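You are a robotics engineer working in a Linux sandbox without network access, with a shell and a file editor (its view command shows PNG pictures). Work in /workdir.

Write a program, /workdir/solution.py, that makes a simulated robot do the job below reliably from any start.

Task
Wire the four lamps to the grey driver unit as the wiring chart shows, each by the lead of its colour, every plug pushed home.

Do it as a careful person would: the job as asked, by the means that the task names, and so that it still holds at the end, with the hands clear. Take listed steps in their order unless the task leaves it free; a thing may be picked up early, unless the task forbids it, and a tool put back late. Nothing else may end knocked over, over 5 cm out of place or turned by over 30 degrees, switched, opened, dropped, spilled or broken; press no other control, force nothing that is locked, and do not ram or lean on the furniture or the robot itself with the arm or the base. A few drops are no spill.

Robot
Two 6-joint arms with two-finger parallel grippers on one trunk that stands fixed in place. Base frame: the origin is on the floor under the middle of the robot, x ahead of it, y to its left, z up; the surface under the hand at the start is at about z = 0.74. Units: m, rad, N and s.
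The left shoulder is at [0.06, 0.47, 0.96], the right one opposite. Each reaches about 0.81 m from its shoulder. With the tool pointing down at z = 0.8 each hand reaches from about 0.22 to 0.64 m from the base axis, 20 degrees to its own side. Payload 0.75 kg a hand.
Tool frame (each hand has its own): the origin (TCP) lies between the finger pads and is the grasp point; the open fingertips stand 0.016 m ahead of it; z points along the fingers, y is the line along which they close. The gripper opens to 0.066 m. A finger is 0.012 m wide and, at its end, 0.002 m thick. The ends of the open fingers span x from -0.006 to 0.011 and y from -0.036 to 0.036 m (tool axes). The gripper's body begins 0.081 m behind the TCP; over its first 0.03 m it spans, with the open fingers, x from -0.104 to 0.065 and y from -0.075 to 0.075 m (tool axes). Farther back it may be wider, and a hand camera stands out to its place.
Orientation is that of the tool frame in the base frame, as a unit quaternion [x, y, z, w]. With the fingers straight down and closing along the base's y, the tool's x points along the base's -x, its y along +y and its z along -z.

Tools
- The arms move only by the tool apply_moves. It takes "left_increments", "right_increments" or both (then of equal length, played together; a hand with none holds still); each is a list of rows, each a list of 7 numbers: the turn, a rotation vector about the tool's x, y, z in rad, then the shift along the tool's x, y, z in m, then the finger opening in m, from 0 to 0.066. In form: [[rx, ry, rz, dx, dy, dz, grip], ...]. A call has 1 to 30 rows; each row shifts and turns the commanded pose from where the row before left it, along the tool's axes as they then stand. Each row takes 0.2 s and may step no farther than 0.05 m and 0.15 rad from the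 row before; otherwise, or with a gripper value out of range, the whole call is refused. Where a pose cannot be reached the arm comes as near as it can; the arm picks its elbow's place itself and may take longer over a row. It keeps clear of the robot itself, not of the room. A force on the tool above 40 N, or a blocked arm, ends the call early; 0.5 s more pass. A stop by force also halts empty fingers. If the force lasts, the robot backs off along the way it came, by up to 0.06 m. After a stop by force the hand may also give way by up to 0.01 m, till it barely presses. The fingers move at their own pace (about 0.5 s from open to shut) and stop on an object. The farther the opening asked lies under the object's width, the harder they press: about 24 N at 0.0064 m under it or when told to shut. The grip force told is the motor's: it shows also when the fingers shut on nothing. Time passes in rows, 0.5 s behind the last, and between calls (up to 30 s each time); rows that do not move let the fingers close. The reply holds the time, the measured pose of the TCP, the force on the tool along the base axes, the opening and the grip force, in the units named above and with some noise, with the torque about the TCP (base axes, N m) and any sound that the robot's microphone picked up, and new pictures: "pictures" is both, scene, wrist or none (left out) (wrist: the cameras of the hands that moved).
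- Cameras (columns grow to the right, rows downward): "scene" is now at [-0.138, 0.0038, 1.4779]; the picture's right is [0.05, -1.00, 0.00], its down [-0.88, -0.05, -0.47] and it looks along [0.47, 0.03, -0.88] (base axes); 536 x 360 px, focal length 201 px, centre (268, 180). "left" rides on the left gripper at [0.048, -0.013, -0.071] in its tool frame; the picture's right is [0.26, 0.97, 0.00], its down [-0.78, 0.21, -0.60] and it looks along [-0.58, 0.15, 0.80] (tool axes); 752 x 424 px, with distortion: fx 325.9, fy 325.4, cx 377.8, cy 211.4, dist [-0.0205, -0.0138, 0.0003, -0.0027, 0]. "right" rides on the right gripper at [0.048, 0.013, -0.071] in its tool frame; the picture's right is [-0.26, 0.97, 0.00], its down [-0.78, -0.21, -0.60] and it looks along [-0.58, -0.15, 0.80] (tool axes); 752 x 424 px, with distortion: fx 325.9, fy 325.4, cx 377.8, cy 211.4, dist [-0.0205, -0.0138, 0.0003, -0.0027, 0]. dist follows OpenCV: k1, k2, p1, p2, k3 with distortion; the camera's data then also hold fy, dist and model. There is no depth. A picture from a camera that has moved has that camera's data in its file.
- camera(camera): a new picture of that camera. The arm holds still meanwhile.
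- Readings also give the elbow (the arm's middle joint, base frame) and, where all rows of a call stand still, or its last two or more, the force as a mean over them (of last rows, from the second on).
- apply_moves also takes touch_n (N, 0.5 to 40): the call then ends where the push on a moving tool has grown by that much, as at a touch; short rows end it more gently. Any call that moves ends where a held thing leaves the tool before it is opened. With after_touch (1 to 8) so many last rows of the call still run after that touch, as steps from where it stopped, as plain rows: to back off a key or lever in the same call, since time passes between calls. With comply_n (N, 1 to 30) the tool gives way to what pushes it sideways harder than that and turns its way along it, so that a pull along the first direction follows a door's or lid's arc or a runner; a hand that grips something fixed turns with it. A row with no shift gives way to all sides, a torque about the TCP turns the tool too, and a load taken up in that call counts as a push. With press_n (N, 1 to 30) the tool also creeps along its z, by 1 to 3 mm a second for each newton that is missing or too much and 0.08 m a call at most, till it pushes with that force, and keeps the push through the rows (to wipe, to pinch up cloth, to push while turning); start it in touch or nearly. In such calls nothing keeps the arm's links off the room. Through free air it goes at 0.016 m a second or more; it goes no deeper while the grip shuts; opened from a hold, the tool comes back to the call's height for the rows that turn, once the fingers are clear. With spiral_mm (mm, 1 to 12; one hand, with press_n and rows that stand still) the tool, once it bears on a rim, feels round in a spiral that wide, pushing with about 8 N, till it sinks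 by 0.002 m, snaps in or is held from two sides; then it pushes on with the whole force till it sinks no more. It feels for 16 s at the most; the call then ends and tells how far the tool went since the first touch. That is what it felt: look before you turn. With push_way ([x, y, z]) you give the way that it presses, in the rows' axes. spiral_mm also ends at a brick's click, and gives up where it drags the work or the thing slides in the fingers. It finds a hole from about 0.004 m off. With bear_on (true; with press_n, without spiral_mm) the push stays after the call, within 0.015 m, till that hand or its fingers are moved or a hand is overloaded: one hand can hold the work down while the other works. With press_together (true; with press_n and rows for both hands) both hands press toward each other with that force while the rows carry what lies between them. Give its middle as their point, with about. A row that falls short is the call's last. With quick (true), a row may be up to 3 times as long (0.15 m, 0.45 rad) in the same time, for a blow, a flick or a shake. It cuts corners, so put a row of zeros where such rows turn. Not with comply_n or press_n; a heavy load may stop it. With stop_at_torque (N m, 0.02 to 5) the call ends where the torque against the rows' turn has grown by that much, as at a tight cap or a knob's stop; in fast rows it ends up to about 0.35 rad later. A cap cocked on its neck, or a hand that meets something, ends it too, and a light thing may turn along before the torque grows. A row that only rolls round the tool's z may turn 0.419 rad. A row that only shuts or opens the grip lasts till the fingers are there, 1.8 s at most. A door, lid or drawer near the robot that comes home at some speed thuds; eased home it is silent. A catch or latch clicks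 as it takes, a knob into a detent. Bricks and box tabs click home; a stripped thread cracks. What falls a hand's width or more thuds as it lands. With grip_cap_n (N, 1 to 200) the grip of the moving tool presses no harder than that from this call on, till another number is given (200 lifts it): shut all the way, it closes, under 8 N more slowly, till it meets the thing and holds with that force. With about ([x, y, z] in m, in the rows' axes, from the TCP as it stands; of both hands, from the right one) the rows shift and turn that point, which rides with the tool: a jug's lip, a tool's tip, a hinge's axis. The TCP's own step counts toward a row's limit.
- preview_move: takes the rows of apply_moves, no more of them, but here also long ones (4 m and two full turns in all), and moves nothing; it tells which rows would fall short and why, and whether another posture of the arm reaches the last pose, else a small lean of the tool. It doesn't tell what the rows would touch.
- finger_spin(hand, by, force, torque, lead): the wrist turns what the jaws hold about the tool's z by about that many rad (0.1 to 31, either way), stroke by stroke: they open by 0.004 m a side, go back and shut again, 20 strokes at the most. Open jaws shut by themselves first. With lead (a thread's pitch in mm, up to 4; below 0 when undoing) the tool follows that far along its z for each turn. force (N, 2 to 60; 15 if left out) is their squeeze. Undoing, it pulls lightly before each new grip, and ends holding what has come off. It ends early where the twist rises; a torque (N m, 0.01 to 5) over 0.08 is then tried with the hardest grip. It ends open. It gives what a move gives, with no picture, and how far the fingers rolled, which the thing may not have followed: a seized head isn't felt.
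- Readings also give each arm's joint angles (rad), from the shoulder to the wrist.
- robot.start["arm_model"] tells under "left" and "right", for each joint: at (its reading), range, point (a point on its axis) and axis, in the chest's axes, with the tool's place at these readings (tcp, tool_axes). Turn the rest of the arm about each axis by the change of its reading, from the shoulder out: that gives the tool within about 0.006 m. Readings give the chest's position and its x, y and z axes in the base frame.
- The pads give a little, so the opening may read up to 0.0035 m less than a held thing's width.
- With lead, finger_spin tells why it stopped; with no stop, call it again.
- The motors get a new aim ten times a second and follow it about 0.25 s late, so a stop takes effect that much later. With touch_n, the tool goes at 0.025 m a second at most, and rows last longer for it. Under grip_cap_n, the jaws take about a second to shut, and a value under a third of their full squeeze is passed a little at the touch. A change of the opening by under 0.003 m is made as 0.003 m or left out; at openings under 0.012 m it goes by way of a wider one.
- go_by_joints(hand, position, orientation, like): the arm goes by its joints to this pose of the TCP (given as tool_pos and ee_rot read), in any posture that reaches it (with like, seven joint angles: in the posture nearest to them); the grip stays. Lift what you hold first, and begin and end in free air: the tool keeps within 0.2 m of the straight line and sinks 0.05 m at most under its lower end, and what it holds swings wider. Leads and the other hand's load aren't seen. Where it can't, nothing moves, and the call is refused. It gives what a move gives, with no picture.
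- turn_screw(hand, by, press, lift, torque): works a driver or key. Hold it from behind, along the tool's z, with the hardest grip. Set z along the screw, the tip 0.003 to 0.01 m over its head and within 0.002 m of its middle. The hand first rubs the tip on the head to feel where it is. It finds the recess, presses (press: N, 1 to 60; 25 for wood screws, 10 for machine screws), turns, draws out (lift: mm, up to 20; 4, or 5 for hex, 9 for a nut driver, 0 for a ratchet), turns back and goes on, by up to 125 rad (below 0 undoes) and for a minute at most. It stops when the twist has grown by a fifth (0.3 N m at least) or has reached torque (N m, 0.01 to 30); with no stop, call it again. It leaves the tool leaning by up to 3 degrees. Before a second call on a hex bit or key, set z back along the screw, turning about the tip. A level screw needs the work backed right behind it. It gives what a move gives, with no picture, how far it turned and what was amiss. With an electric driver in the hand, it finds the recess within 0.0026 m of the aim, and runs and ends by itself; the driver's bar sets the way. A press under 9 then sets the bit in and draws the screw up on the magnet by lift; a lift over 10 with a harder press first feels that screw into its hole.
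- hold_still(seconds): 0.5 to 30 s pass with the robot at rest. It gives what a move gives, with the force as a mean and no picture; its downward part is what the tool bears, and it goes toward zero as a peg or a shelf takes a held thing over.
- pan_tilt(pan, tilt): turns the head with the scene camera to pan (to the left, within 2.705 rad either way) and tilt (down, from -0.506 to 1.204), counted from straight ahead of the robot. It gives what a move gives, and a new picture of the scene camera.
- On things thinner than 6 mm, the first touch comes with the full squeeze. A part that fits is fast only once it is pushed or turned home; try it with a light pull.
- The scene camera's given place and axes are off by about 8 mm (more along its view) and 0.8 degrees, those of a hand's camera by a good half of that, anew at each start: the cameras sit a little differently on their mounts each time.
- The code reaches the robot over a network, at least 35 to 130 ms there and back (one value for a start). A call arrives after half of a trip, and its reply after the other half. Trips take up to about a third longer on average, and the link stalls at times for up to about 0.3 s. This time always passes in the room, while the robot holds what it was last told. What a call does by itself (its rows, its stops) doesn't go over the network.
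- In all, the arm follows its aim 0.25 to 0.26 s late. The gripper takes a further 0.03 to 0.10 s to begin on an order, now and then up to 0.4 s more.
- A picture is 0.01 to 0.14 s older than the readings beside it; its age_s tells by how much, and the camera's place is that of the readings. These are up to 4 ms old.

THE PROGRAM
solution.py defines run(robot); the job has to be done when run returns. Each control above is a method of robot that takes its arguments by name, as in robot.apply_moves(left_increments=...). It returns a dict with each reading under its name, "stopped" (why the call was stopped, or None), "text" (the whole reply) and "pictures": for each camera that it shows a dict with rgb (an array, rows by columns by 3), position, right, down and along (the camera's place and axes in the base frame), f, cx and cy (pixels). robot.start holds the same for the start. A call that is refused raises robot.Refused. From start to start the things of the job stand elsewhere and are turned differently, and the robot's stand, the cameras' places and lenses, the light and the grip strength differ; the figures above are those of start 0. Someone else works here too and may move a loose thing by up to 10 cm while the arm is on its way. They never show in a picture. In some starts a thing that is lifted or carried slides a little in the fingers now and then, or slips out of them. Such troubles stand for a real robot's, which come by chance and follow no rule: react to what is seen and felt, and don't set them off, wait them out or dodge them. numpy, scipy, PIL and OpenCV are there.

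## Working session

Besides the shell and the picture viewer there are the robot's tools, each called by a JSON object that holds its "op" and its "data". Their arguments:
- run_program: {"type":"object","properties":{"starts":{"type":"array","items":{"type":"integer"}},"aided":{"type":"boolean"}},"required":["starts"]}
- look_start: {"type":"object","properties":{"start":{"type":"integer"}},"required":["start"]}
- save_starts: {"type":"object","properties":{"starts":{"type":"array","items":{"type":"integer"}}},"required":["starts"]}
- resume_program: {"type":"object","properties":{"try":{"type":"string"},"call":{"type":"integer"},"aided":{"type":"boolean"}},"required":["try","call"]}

Start 0 reads:
clock: 0.0
left_tool_pos: [0.3167, 0.1576, 1.0321]
left_ee_rot: [0.002, 1.0, 0.009, -0.008]
left_force: [-0.2, 0.7, 0.6]
left_torque: [0.03, 0.0, -0.01]
left_opening: 0.066
left_grip_force: 0.0
left_joint angles: [0.883, 0.169, 0.0, 1.449, 0.002, 1.548, 0.878]
left_elbow: [0.1291, 0.3861, 1.2461]
right_tool_pos: [0.273, -0.095, 1.0517]
right_ee_rot: [-0.002, 1.0, -0.01, -0.005]
right_force: [-0.3, 0.4, 0.3]
right_torque: [-0.02, 0.02, 0.01]
right_opening: 0.066
right_grip_force: 0.1
right_joint angles: [1.054, 0.265, 0.0, 1.248, 0.0, 1.651, 1.049]
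right_elbow: [0.1271, -0.3518, 1.2338]
chest position: [-0.0001, 0.0001, 0.9601]
chest axes: [[1.0, 0.0, 0.0], [0.0, 1.0, 0.0], [0.0, 0.0, 1.0]]
head pan, tilt: [0.054, 1.084]
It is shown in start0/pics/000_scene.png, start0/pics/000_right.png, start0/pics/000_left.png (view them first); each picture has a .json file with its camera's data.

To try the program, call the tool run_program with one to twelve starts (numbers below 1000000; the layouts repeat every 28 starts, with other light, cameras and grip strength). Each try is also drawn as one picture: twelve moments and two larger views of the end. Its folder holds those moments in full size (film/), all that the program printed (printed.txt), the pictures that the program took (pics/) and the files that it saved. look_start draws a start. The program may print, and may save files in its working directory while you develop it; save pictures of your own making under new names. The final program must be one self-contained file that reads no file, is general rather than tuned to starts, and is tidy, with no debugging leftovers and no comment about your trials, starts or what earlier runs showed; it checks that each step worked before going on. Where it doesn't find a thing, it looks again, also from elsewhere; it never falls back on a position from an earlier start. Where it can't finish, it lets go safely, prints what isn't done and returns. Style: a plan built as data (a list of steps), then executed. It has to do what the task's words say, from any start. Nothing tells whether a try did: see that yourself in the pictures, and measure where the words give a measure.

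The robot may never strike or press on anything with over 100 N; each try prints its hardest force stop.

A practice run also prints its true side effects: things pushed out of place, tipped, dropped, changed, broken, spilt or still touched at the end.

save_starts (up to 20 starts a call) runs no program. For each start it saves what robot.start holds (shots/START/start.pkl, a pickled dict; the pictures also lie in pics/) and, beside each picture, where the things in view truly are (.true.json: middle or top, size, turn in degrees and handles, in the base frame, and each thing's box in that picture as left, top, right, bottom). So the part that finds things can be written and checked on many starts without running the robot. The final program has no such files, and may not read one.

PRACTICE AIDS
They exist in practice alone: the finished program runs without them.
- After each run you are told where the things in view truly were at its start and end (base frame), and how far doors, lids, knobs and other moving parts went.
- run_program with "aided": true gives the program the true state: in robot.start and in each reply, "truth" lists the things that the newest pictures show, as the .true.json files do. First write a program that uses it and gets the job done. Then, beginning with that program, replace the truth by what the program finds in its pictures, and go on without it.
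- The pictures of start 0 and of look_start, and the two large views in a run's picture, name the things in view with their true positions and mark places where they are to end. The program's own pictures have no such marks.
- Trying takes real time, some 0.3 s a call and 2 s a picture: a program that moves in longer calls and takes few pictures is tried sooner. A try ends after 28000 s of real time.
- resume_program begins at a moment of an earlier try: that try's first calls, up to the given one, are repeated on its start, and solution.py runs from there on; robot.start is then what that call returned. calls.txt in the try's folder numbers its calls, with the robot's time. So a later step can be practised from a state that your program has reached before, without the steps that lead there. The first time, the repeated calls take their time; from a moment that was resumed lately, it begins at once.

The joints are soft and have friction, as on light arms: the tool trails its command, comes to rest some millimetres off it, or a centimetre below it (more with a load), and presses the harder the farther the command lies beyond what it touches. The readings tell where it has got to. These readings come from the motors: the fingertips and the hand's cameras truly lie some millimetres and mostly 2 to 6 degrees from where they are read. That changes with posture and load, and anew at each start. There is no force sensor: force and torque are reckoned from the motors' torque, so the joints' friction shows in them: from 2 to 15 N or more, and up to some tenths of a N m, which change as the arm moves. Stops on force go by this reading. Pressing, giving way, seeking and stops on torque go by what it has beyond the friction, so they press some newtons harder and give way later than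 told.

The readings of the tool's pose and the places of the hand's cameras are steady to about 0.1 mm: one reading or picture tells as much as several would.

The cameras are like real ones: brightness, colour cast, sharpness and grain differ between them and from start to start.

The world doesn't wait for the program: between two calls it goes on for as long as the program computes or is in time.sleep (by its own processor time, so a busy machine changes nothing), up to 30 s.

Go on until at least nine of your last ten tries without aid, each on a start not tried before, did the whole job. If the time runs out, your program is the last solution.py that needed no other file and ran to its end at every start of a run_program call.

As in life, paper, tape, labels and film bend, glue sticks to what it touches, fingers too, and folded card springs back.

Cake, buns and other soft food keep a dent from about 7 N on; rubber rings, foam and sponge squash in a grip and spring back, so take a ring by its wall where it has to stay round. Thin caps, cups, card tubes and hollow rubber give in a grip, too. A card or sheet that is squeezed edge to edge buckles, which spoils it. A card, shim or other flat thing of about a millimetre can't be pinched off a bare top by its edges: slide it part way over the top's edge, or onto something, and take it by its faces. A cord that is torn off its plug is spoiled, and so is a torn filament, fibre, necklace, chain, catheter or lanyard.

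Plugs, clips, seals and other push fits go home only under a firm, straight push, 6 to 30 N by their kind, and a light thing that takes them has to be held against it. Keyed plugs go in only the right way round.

```bash
cd /workdir; ls -laR . | head -50; for f in start0/pics/*.json; do echo $f; cat $f; echo; done; nproc; free -g; python3 -c "import sys, numpy, scipy, cv2, PIL; print(sys.version, numpy.__version__, scipy.__version__, cv2.__version__, PIL.__version__)"
```

```text
.:
total 16
drwxr-xr-x  4 agent agent 4096 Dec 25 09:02 .
drwxr-xr-x 22 root  root  4096 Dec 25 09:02 ..
drwxr-xr-x  2 agent agent 4096 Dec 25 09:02 pics
drwxr-xr-x  3 agent agent 4096 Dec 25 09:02 start0

./pics:
total 8
drwxr-xr-x 2 agent agent 4096 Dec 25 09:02 .
drwxr-xr-x 4 agent agent 4096 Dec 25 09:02 ..

./start0:
total 12
drwxr-xr-x 3 agent agent 4096 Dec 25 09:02 .
drwxr-xr-x 4 agent agent 4096 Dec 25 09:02 ..
drwxr-xr-x 2 agent agent 4096 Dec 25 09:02 pics

./start0/pics:
total 1264
drwxr-xr-x 2 agent agent   4096 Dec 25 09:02 .
drwxr-xr-x 3 agent agent   4096 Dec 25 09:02 ..
-rw-r--r-- 1 agent agent    278 Jan  1  1970 000_left.json
-rw-r--r-- 1 agent agent 463127 Jan  1  1970 000_left.png
-rw-r--r-- 1 agent agent    280 Jan  1  1970 000_right.json
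-rw-r--r-- 1 agent agent 504804 Jan  1  1970 000_right.png
-rw-r--r-- 1 agent agent    197 Jan  1  1970 000_scene.json
-rw-r--r-- 1 agent agent 297801 Jan  1  1970 000_scene.png
start0/pics/000_left.json
{"position": [0.2696, 0.1438, 1.1029], "right": [-0.2524, 0.9674, 0.0213], "down": [0.7847, 0.1918, 0.5895], "along": [0.5662, 0.1655, -0.8076], "f": 325.9, "cx": 377.8, "cy": 211.4, "fy": 325.4, "dist": [-0.0205, -0.0138, 0.0003, -0.0027, 0], "model": "radial", "age_s": 0.114}
start0/pics/000_right.json
{"position": [0.226, -0.0811, 1.1232], "right": [0.2523, 0.9675, -0.0198], "down": [0.7824, -0.1919, 0.5925], "along": [0.5694, -0.1649, -0.8054], "f": 325.9, "cx": 377.8, "cy": 211.4, "fy": 325.4, "dist": [-0.0205, -0.0138, 0.0003, -0.0027, 0], "model": "radial", "age_s": 0.116}
start0/pics/000_scene.json
{"position": [-0.138, 0.0038, 1.4779], "right": [0.0544, -0.9985, 0.0], "down": [-0.8821, -0.048, -0.4686], "along": [0.4679, 0.0255, -0.8834], "f": 201.4, "cx": 268.0, "cy": 180.0, "age_s": 0.108}
2
               total        used        free      shared  buff/cache   available
Mem:               3           0           3           0           0           3
Swap:              0           0           0
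3.13.15 (main, Aug  5 2026, 12:25:43) [GCC 15.3.0] 2.3.5 1.16.1 4.12.0 12.3.0
```

View /workdir/start0/pics/000_scene.png

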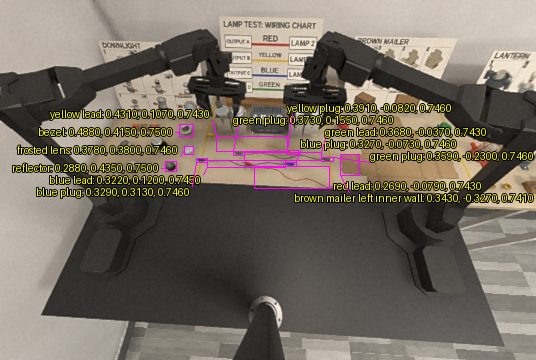

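View /workdir/start0/pics/000_right.png

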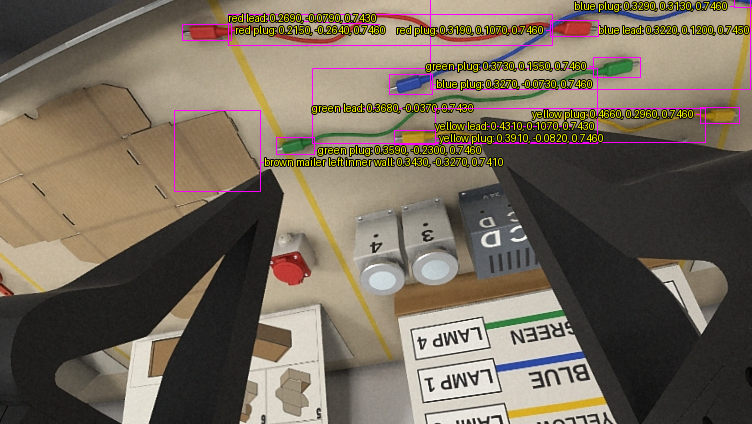

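View /workdir/start0/pics/000_left.png

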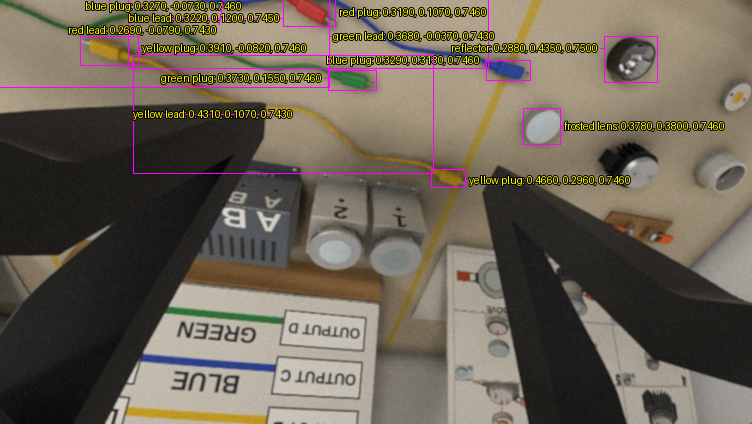

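{"op": "save_starts", "data": {"starts": [0,1,2,3,4,5,6,7,8,9,10,11,12,13]}}

```text
shots/0: start.pkl, pics/000_scene.true.json, pics/000_right.true.json, pics/000_left.true.json
shots/1: start.pkl, pics/000_scene.true.json, pics/000_right.true.json, pics/000_left.true.json
shots/2: start.pkl, pics/000_scene.true.json, pics/000_right.true.json, pics/000_left.true.json
shots/3: start.pkl, pics/000_scene.true.json, pics/000_right.true.json, pics/000_left.true.json
shots/4: start.pkl, pics/000_scene.true.json, pics/000_right.true.json, pics/000_left.true.json
shots/5: start.pkl, pics/000_scene.true.json, pics/000_right.true.json, pics/000_left.true.json
shots/6: start.pkl, pics/000_scene.true.json, pics/000_right.true.json, pics/000_left.true.json
shots/7: start.pkl, pics/000_scene.true.json, pics/000_right.true.json, pics/000_left.true.json
shots/8: start.pkl, pics/000_scene.true.json, pics/000_right.true.json, pics/000_left.true.json
shots/9: start.pkl, pics/000_scene.true.json, pics/000_right.true.json, pics/000_left.true.json
shots/10: start.pkl, pics/000_scene.true.json, pics/000_right.true.json, pics/000_left.true.json
shots/11: start.pkl, pics/000_scene.true.json, pics/000_right.true.json, pics/000_left.true.json
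shots/12: start.pkl, pics/000_scene.true.json, pics/000_right.true.json, pics/000_left.true.json
shots/13: start.pkl, pics/000_scene.true.json, pics/000_right.true.json, pics/000_left.true.json
```

{"op": "look_start", "data": {"start": 1}}

```text
clock: 0.0
left_tool_pos: [0.3439, 0.0811, 1.0161]
left_ee_rot: [0.001, 1.0, 0.009, -0.007]
left_force: [0.6, 0.0, 0.6]
left_torque: [-0.01, -0.02, -0.02]
left_opening: 0.0661
left_grip_force: 0.1
left_joint angles: [0.941, 0.461, 0.0, 1.066, 0.0, 1.639, 0.937]
left_elbow: [0.17, 0.319, 1.202]
right_tool_pos: [0.3532, -0.2234, 1.0267]
right_ee_rot: [-0.003, 1.0, -0.006, -0.007]
right_force: [0.0, 0.0, -0.9]
right_torque: [-0.01, -0.03, 0.0]
right_opening: 0.0661
right_grip_force: 0.1
right_joint angles: [0.698, 0.096, 0.0, 1.564, 0.002, 1.501, 0.693]
right_elbow: [0.128, -0.4131, 1.253]
chest position: [-0.0001, -0.0001, 0.9599]
chest axes: [[1.0, 0.0004, 0.0], [-0.0004, 1.0, 0.0], [0.0, 0.0, 1.0]]
head pan, tilt: [0.051, 0.901]
pictures: runs/002_start1/pics/000_scene.png, runs/002_start1/pics/000_right.png, runs/002_start1/pics/000_left.png
```

```bash
cd /workdir; ls -R shots/0 runs; for f in shots/0/pics/*.true.json; do echo $f; cat $f; echo; done; python3 -c "
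import pickle
d=pickle.load(open('shots/0/start.pkl','rb'))
for k,v in d.items():
    if k=='pictures':
        for c,p in v.items():
            print(c,{a:(b if a!='rgb' else b.shape) for a,b in p.items()})
    else: print(k,repr(v))
"
```

```text
runs:
002_start1

runs/002_start1:
pics

runs/002_start1/pics:
000_left.json
000_left.png
000_right.json
000_right.png
000_scene.json
000_scene.png

shots/0:
pics
start.pkl

shots/0/pics:
000_left.json
000_left.png
000_left.true.json
000_right.json
000_right.png
000_right.true.json
000_scene.json
000_scene.png
000_scene.true.json
shots/0/pics/000_left.true.json
{"time_s": 0.0, "things": [{"name": "blue lead", "centre": [0.322, 0.12, 0.745], "corners": [[0.329, 0.289, 0.746], [0.327, -0.049, 0.746], [0.327, -0.049, 0.746], [0.329, 0.289, 0.746]], "top_z": 0.751, "box": [128, -26, 488, 68]}, {"name": "blue plug", "centre": [0.329, 0.313, 0.746], "size": [0.013, 0.013, 0.05], "yaw": -128.0, "tilt": 90, "foot_top_z": [0.74, 0.753], "box": [486, 60, 530, 80]}, {"name": "blue plug", "centre": [0.327, -0.073, 0.746], "size": [0.013, 0.013, 0.05], "yaw": -112.0, "tilt": 90, "foot_top_z": [0.74, 0.753], "box": [85, -23, 135, -10]}, {"name": "red lead", "centre": [0.269, -0.079, 0.743], "corners": [[0.221, -0.241, 0.746], [0.221, -0.241, 0.746], [0.312, 0.084, 0.746], [0.312, 0.084, 0.746]], "top_z": 0.746, "box": [223, -28, 284, -2]}, {"name": "red plug", "centre": [0.319, 0.107, 0.746], "size": [0.013, 0.013, 0.05], "yaw": -131.0, "tilt": 90, "foot_top_z": [0.74, 0.753], "box": [283, -7, 335, 26]}, {"name": "red plug", "centre": [0.215, -0.264, 0.746], "size": [0.013, 0.013, 0.05], "yaw": -66.0, "tilt": 90, "foot_top_z": [0.74, 0.753]}, {"name": "green lead", "centre": [0.368, -0.037, 0.743], "corners": [[0.372, 0.132, 0.746], [0.36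, -0.206, 0.746], [0.36, -0.206, 0.746], [0.372, 0.132, 0.746]], "top_z": 0.746, "box": [-23, -28, 329, 87]}, {"name": "green plug", "centre": [0.373, 0.155, 0.746], "size": [0.013, 0.013, 0.05], "yaw": -124.0, "tilt": 90, "foot_top_z": [0.74, 0.753], "box": [328, 70, 376, 90]}, {"name": "green plug", "centre": [0.359, -0.23, 0.746], "size": [0.013, 0.013, 0.05], "yaw": -49.0, "tilt": 90, "foot_top_z": [0.74, 0.753]}, {"name": "yellow lead", "centre": [0.431, 0.107, 0.743], "corners": [[0.396, -0.059, 0.746], [0.396, -0.059, 0.746], [0.462, 0.273, 0.746], [0.462, 0.273, 0.746]], "top_z": 0.746, "box": [133, 55, 433, 173]}, {"name": "yellow plug", "centre": [0.466, 0.296, 0.746], "size": [0.013, 0.013, 0.05], "yaw": -146.0, "tilt": 90, "foot_top_z": [0.74, 0.753], "box": [431, 169, 465, 187]}, {"name": "yellow plug", "centre": [0.391, -0.082, 0.746], "size": [0.013, 0.013, 0.05], "yaw": -61.0, "tilt": 90, "foot_top_z": [0.74, 0.753], "box": [80, 36, 138, 65]}, {"name": "frosted lens", "centre": [0.378, 0.38, 0.746], "size": [0.04, 0.04, 0.012], "yaw": -90.0, "tilt": 0, "foot_top_z": [0.74, 0.752], "box": [523, 108, 560, 144]}, {"name": "brown mailer left inner wall", "centre": [0.343, -0.327, 0.741], "handles": [[0.343, -0.301, 0.741]], "moves": "turns", "axis": [1.0, 0.0, 0.0], "pivot": [0.343, -0.361, 0.741], "now": 0.0, "shut_open": [90.0, 0.0]}, {"name": "reflector", "centre": [0.288, 0.435, 0.75], "size": [0.04, 0.04, 0.02], "yaw": -90.0, "tilt": 0, "foot_top_z": [0.74, 0.76], "box": [604, 36, 657, 82]}, {"name": "bezel", "centre": [0.488, 0.415, 0.75], "size": [0.06, 0.06, 0.021], "yaw": -90.0, "tilt": 0, "foot_top_z": [0.74, 0.761]}]}
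shots/0/pics/000_right.true.json
{"time_s": 0.0, "things": [{"name": "blue lead", "centre": [0.322, 0.12, 0.745], "corners": [[0.329, 0.289, 0.746], [0.327, -0.049, 0.746], [0.327, -0.049, 0.746], [0.329, 0.289, 0.746]], "top_z": 0.751, "box": [430, -27, 750, 89]}, {"name": "blue plug", "centre": [0.329, 0.313, 0.746], "size": [0.013, 0.013, 0.05], "yaw": -128.0, "tilt": 90, "foot_top_z": [0.74, 0.753], "box": [734, -6, 756, 7]}, {"name": "blue plug", "centre": [0.327, -0.073, 0.746], "size": [0.013, 0.013, 0.05], "yaw": -112.0, "tilt": 90, "foot_top_z": [0.74, 0.753], "box": [389, 74, 432, 94]}, {"name": "red lead", "centre": [0.269, -0.079, 0.743], "corners": [[0.221, -0.241, 0.746], [0.221, -0.241, 0.746], [0.312, 0.084, 0.746], [0.312, 0.084, 0.746]], "top_z": 0.746, "box": [228, 14, 552, 45]}, {"name": "red plug", "centre": [0.319, 0.107, 0.746], "size": [0.013, 0.013, 0.05], "yaw": -131.0, "tilt": 90, "foot_top_z": [0.74, 0.753], "box": [550, 20, 598, 36]}, {"name": "red plug", "centre": [0.215, -0.264, 0.746], "size": [0.013, 0.013, 0.05], "yaw": -66.0, "tilt": 90, "foot_top_z": [0.74, 0.753], "box": [182, 24, 231, 40]}, {"name": "green lead", "centre": [0.368, -0.037, 0.743], "corners": [[0.372, 0.132, 0.746], [0.36, -0.206, 0.746], [0.36, -0.206, 0.746], [0.372, 0.132, 0.746]], "top_z": 0.746, "box": [312, 68, 597, 143]}, {"name": "green plug", "centre": [0.373, 0.155, 0.746], "size": [0.013, 0.013, 0.05], "yaw": -124.0, "tilt": 90, "foot_top_z": [0.74, 0.753], "box": [593, 57, 640, 77]}, {"name": "green plug", "centre": [0.359, -0.23, 0.746], "size": [0.013, 0.013, 0.05], "yaw": -49.0, "tilt": 90, "foot_top_z": [0.74, 0.753], "box": [276, 137, 314, 154]}, {"name": "yellow lead", "centre": [0.431, 0.107, 0.743], "corners": [[0.396, -0.059, 0.746], [0.396, -0.059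, 0.746], [0.462, 0.273, 0.746], [0.462, 0.273, 0.746]], "top_z": 0.746, "box": [435, 108, 705, 142]}, {"name": "yellow plug", "centre": [0.466, 0.296, 0.746], "size": [0.013, 0.013, 0.05], "yaw": -146.0, "tilt": 90, "foot_top_z": [0.74, 0.753], "box": [700, 107, 739, 123]}, {"name": "yellow plug", "centre": [0.391, -0.082, 0.746], "size": [0.013, 0.013, 0.05], "yaw": -61.0, "tilt": 90, "foot_top_z": [0.74, 0.753], "box": [394, 130, 435, 144]}, {"name": "frosted lens", "centre": [0.378, 0.38, 0.746], "size": [0.04, 0.04, 0.012], "yaw": -90.0, "tilt": 0, "foot_top_z": [0.74, 0.752]}, {"name": "brown mailer left inner wall", "centre": [0.343, -0.327, 0.741], "handles": [[0.343, -0.301, 0.741]], "moves": "turns", "axis": [1.0, 0.0, 0.0], "pivot": [0.343, -0.361, 0.741], "now": 0.0, "shut_open": [90.0, 0.0], "box": [174, 110, 260, 191]}, {"name": "reflector", "centre": [0.288, 0.435, 0.75], "size": [0.04, 0.04, 0.02], "yaw": -90.0, "tilt": 0, "foot_top_z": [0.74, 0.76]}, {"name": "bezel", "centre": [0.488, 0.415, 0.75], "size": [0.06, 0.06, 0.021], "yaw": -90.0, "tilt": 0, "foot_top_z": [0.74, 0.761]}]}
shots/0/pics/000_scene.true.json
{"time_s": 0.0, "things": [{"name": "blue lead", "centre": [0.322, 0.12, 0.745], "corners": [[0.329, 0.289, 0.746], [0.327, -0.049, 0.746], [0.327, -0.049, 0.746], [0.329, 0.289, 0.746]], "top_z": 0.751, "box": [207, 160, 285, 167]}, {"name": "blue plug", "centre": [0.329, 0.313, 0.746], "size": [0.013, 0.013, 0.05], "yaw": -128.0, "tilt": 90, "foot_top_z": [0.74, 0.753], "box": [196, 158, 207, 162]}, {"name": "blue plug", "centre": [0.327, -0.073, 0.746], "size": [0.013, 0.013, 0.05], "yaw": -112.0, "tilt": 90, "foot_top_z": [0.74, 0.753], "box": [285, 162, 296, 166]}, {"name": "red lead", "centre": [0.269, -0.079, 0.743], "corners": [[0.221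, -0.241, 0.746], [0.221, -0.241, 0.746], [0.312, 0.084, 0.746], [0.312, 0.084, 0.746]], "top_z": 0.746, "box": [254, 166, 329, 188]}, {"name": "red plug", "centre": [0.319, 0.107, 0.746], "size": [0.013, 0.013, 0.05], "yaw": -131.0, "tilt": 90, "foot_top_z": [0.74, 0.753]}, {"name": "red plug", "centre": [0.215, -0.264, 0.746], "size": [0.013, 0.013, 0.05], "yaw": -66.0, "tilt": 90, "foot_top_z": [0.74, 0.753]}, {"name": "green lead", "centre": [0.368, -0.037, 0.743], "corners": [[0.372, 0.132, 0.746], [0.36, -0.206, 0.746], [0.36, -0.206, 0.746], [0.372, 0.132, 0.746]], "top_z": 0.746, "box": [244, 152, 321, 160]}, {"name": "green plug", "centre": [0.373, 0.155, 0.746], "size": [0.013, 0.013, 0.05], "yaw": -124.0, "tilt": 90, "foot_top_z": [0.74, 0.753], "box": [233, 151, 244, 155]}, {"name": "green plug", "centre": [0.359, -0.23, 0.746], "size": [0.013, 0.013, 0.05], "yaw": -49.0, "tilt": 90, "foot_top_z": [0.74, 0.753], "box": [321, 157, 333, 161]}, {"name": "yellow lead", "centre": [0.431, 0.107, 0.743], "corners": [[0.396, -0.059, 0.746], [0.396, -0.059, 0.746], [0.462, 0.273, 0.746], [0.462, 0.273, 0.746]], "top_z": 0.746, "box": [216, 136, 287, 151]}, {"name": "yellow plug", "centre": [0.466, 0.296, 0.746], "size": [0.013, 0.013, 0.05], "yaw": -146.0, "tilt": 90, "foot_top_z": [0.74, 0.753]}, {"name": "yellow plug", "centre": [0.391, -0.082, 0.746], "size": [0.013, 0.013, 0.05], "yaw": -61.0, "tilt": 90, "foot_top_z": [0.74, 0.753], "box": [287, 150, 298, 154]}, {"name": "frosted lens", "centre": [0.378, 0.38, 0.746], "size": [0.04, 0.04, 0.012], "yaw": -90.0, "tilt": 0, "foot_top_z": [0.74, 0.752], "box": [184, 146, 193, 154]}, {"name": "brown mailer left inner wall", "centre": [0.343, -0.327, 0.741], "handles": [[0.343, -0.301, 0.741]], "moves": "turns", "axis":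 [1.0, 0.0, 0.0], "pivot": [0.343, -0.361, 0.741], "now": 0.0, "shut_open": [90.0, 0.0], "box": [340, 154, 359, 175]}, {"name": "reflector", "centre": [0.288, 0.435, 0.75], "size": [0.04, 0.04, 0.02], "yaw": -90.0, "tilt": 0, "foot_top_z": [0.74, 0.76], "box": [165, 161, 176, 171]}, {"name": "bezel", "centre": [0.488, 0.415, 0.75], "size": [0.06, 0.06, 0.021], "yaw": -90.0, "tilt": 0, "foot_top_z": [0.74, 0.761], "box": [179, 124, 193, 136]}]}
stopped None
text 'clock: 0.0\nleft_tool_pos: [0.3167, 0.1576, 1.0321]\nleft_ee_rot: [0.002, 1.0, 0.009, -0.008]\nleft_force: [-0.2, 0.7, 0.6]\nleft_torque: [0.03, 0.0, -0.01]\nleft_opening: 0.066\nleft_grip_force: 0.0\nleft_joint angles: [0.883, 0.169, 0.0, 1.449, 0.002, 1.548, 0.878]\nleft_elbow: [0.1291, 0.3861, 1.2461]\nright_tool_pos: [0.273, -0.095, 1.0517]\nright_ee_rot: [-0.002, 1.0, -0.01, -0.005]\nright_force: [-0.3, 0.4, 0.3]\nright_torque: [-0.02, 0.02, 0.01]\nright_opening: 0.066\nright_grip_force: 0.1\nright_joint angles: [1.054, 0.265, 0.0, 1.248, 0.0, 1.651, 1.049]\nright_elbow: [0.1271, -0.3518, 1.2338]\nchest position: [-0.0001, 0.0001, 0.9601]\nchest axes: [[1.0, 0.0, 0.0], [0.0, 1.0, 0.0], [0.0, 0.0, 1.0]]\nhead pan, tilt: [0.054, 1.084]'
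clock 0.0
left_tool_pos [0.3167, 0.1576, 1.0321]
left_ee_rot [0.002, 1.0, 0.009, -0.008]
left_force [-0.2, 0.7, 0.6]
left_torque [0.03, 0.0, -0.01]
left_opening 0.066
left_grip_force 0.0
left_joint angles [0.883, 0.169, 0.0, 1.449, 0.002, 1.548, 0.878]
left_elbow [0.1291, 0.3861, 1.2461]
right_tool_pos [0.273, -0.095, 1.0517]
right_ee_rot [-0.002, 1.0, -0.01, -0.005]
right_force [-0.3, 0.4, 0.3]
right_torque [-0.02, 0.02, 0.01]
right_opening 0.066
right_grip_force 0.1
right_joint angles [1.054, 0.265, 0.0, 1.248, 0.0, 1.651, 1.049]
right_elbow [0.1271, -0.3518, 1.2338]
chest position [-0.0001, 0.0001, 0.9601]
chest axes [[1.0, 0.0, 0.0], [0.0, 1.0, 0.0], [0.0, 0.0, 1.0]]
head pan, tilt [0.054, 1.084]
scene {'position': array([-0.138 ,  0.0038,  1.4779]), 'right': array([ 0.0544, -0.9985,  0.    ]), 'down': array([-0.8821, -0.048 , -0.4686]), 'along': array([ 0.4679,  0.0255, -0.8834]), 'f': 201.4, 'cx': 268.0, 'cy': 180.0, 'age_s': 0.108, 'rgb': (360, 536, 3)}
right {'position': array([ 0.226 , -0.0811,  1.1232]), 'right': array([ 0.2523,  0.9675, -0.0198]), 'down': array([ 0.7824, -0.1919,  0.5925]), 'along': array([ 0.5694, -0.1649, -0.8054]), 'f': 325.9, 'cx': 377.8, 'cy': 211.4, 'fy': 325.4, 'dist': array([-0.0205, -0.0138,  0.0003, -0.0027,  0.    ]), 'model': 'radial', 'age_s': 0.116, 'rgb': (424, 752, 3)}
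left {'position': array([0.2696, 0.1438, 1.1029]), 'right': array([-0.2524,  0.9674,  0.0213]), 'down': array([0.7847, 0.1918, 0.5895]), 'along': array([ 0.5662,  0.1655, -0.8076]), 'f': 325.9, 'cx': 377.8, 'cy': 211.4, 'fy': 325.4, 'dist': array([-0.0205, -0.0138,  0.0003, -0.0027,  0.    ]), 'model': 'radial', 'age_s': 0.114, 'rgb': (424, 752, 3)}
arm_model {'left': {'at': [0.88261, 0.16895, 0.0, 1.44862, 0.00105, 1.54741, 0.87842], 'range': [[-3.05433, 3.05433], [-1.81514, 1.22173], [0.0, 0.0], [0.03491, 3.10669], [-3.05433, 3.05433], [-1.8326, 2.19911], [-3.05433, 3.05433]], 'point': [[0.06, 0.47, -0.048], [0.06, 0.47, 0.0], [0.06, 0.47, 0.0], [0.1293, 0.3857, 0.2857], [0.2562, 0.2314, 0.2764], [0.3197, 0.1542, 0.2717], [0.318, 0.1561, 0.167]], 'axis': [[0.0, 0.0, -1.0], [0.7724, 0.6351, 0.0], [0.0, 0.0, 0.0], [0.7724, 0.6351, 0.0], [-0.6344, 0.7716, 0.0468], [0.7724, 0.6352, -0.0011], [0.0157, -0.0174, 0.9997]], 'slides': [False, False, False, False, False, False, False], 'tcp': [0.3166, 0.1577, 0.072], 'tool_axes': [[-0.9999, 0.0031, 0.015], [0.0034, 0.9998, 0.0173], [-0.0149, 0.0174, -0.9997]]}, 'right': {'at': [1.05383, 0.26564, 0.0, 1.24704, 0.0007, 1.65108, 1.04964], 'range': [[-3.05433, 3.05433], [-1.81514, 1.22173], [0.0, 0.0], [0.03491, 3.10669], [-3.05433, 3.05433], [-1.8326, 2.19911], [-3.05433, 3.05433]], 'point': [[0.06, -0.47, -0.0481], [0.06, -0.47, 0.0], [0.06, -0.47, 0.0], [0.1273, -0.3516, 0.2738], [0.226, -0.178, 0.2855], [0.2753, -0.0912, 0.2913], [0.2741, -0.0932, 0.1865]], 'axis': [[0.0, 0.0, 1.0], [-0.8694, 0.4942, 0.0], [0.0, 0.0, 0.0], [-0.8694, 0.4942, 0.0], [0.4933, 0.8679, 0.0581], [-0.8694, 0.4941, 0.0006], [-0.0115, -0.019, -0.9998]], 'slides': [False, False, False, False, False, False, False], 'tcp': [0.2731, -0.095, 0.0916], 'tool_axes':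 [[-0.9999, -0.0034, 0.0108], [-0.0036, 0.9998, -0.019], [-0.0107, -0.019, -0.9998]]}}
```

View /workdir/runs/002_start1/pics/000_scene.png

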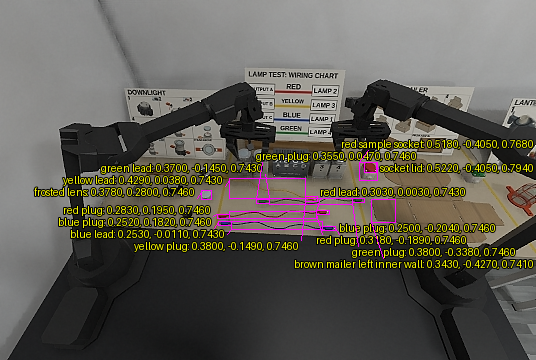

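{"op": "save_starts", "data": {"starts": [14,15,16,17,18,19,20,21,22,23,24,25,26,27]}}

```text
shots/14: start.pkl, pics/000_scene.true.json, pics/000_right.true.json, pics/000_left.true.json
shots/15: start.pkl, pics/000_scene.true.json, pics/000_right.true.json, pics/000_left.true.json
shots/16: start.pkl, pics/000_scene.true.json, pics/000_right.true.json, pics/000_left.true.json
shots/17: start.pkl, pics/000_scene.true.json, pics/000_right.true.json, pics/000_left.true.json
shots/18: start.pkl, pics/000_scene.true.json, pics/000_right.true.json, pics/000_left.true.json
shots/19: start.pkl, pics/000_scene.true.json, pics/000_right.true.json, pics/000_left.true.json
shots/20: start.pkl, pics/000_scene.true.json, pics/000_right.true.json, pics/000_left.true.json
shots/21: start.pkl, pics/000_scene.true.json, pics/000_right.true.json, pics/000_left.true.json
shots/22: start.pkl, pics/000_scene.true.json, pics/000_right.true.json, pics/000_left.true.json
shots/23: start.pkl, pics/000_scene.true.json, pics/000_right.true.json, pics/000_left.true.json
shots/24: start.pkl, pics/000_scene.true.json, pics/000_right.true.json, pics/000_left.true.json
shots/25: start.pkl, pics/000_scene.true.json, pics/000_right.true.json, pics/000_left.true.json
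shots/26: start.pkl, pics/000_scene.true.json, pics/000_right.true.json, pics/000_left.true.json
shots/27: start.pkl, pics/000_scene.true.json, pics/000_right.true.json, pics/000_left.true.json
```

```bash
cd /workdir; mkdir -p v; cat > mont.py <<'E'
import cv2, numpy as np, sys
def mont(ims, cols):
    h=max(i.shape[0] for i in ims); w=max(i.shape[1] for i in ims)
    rows=(len(ims)+cols-1)//cols
    M=np.zeros((rows*h,cols*w,3),np.uint8)
    for k,i in enumerate(ims):
        M[(k//cols)*h:(k//cols)*h+i.shape[0],(k%cols)*w:(k%cols)*w+i.shape[1]]=i
    return M
E
python3 -c "
import cv2
from mont import mont
ims=[]
for s in range(12):
    im=cv2.imread(f'shots/{s}/pics/000_scene.png')
    im=cv2.resize(im[0:270,130:430],None,fx=1.7,fy=1.7,interpolation=cv2.INTER_CUBIC)
    cv2.putText(im,str(s),(5,20),0,0.7,(0,0,255),2)
    ims.append(im)
cv2.imwrite('v/a.png',mont(ims,4))
ims=[]
for s in range(3):
  for c in ('left','right'):
    im=cv2.imread(f'shots/{s}/pics/000_{c}.png')[::-1,::-1].copy()
    ims.append(im)
cv2.imwrite('v/b.png',mont(ims,2))
"
```

```text
(no output)
```

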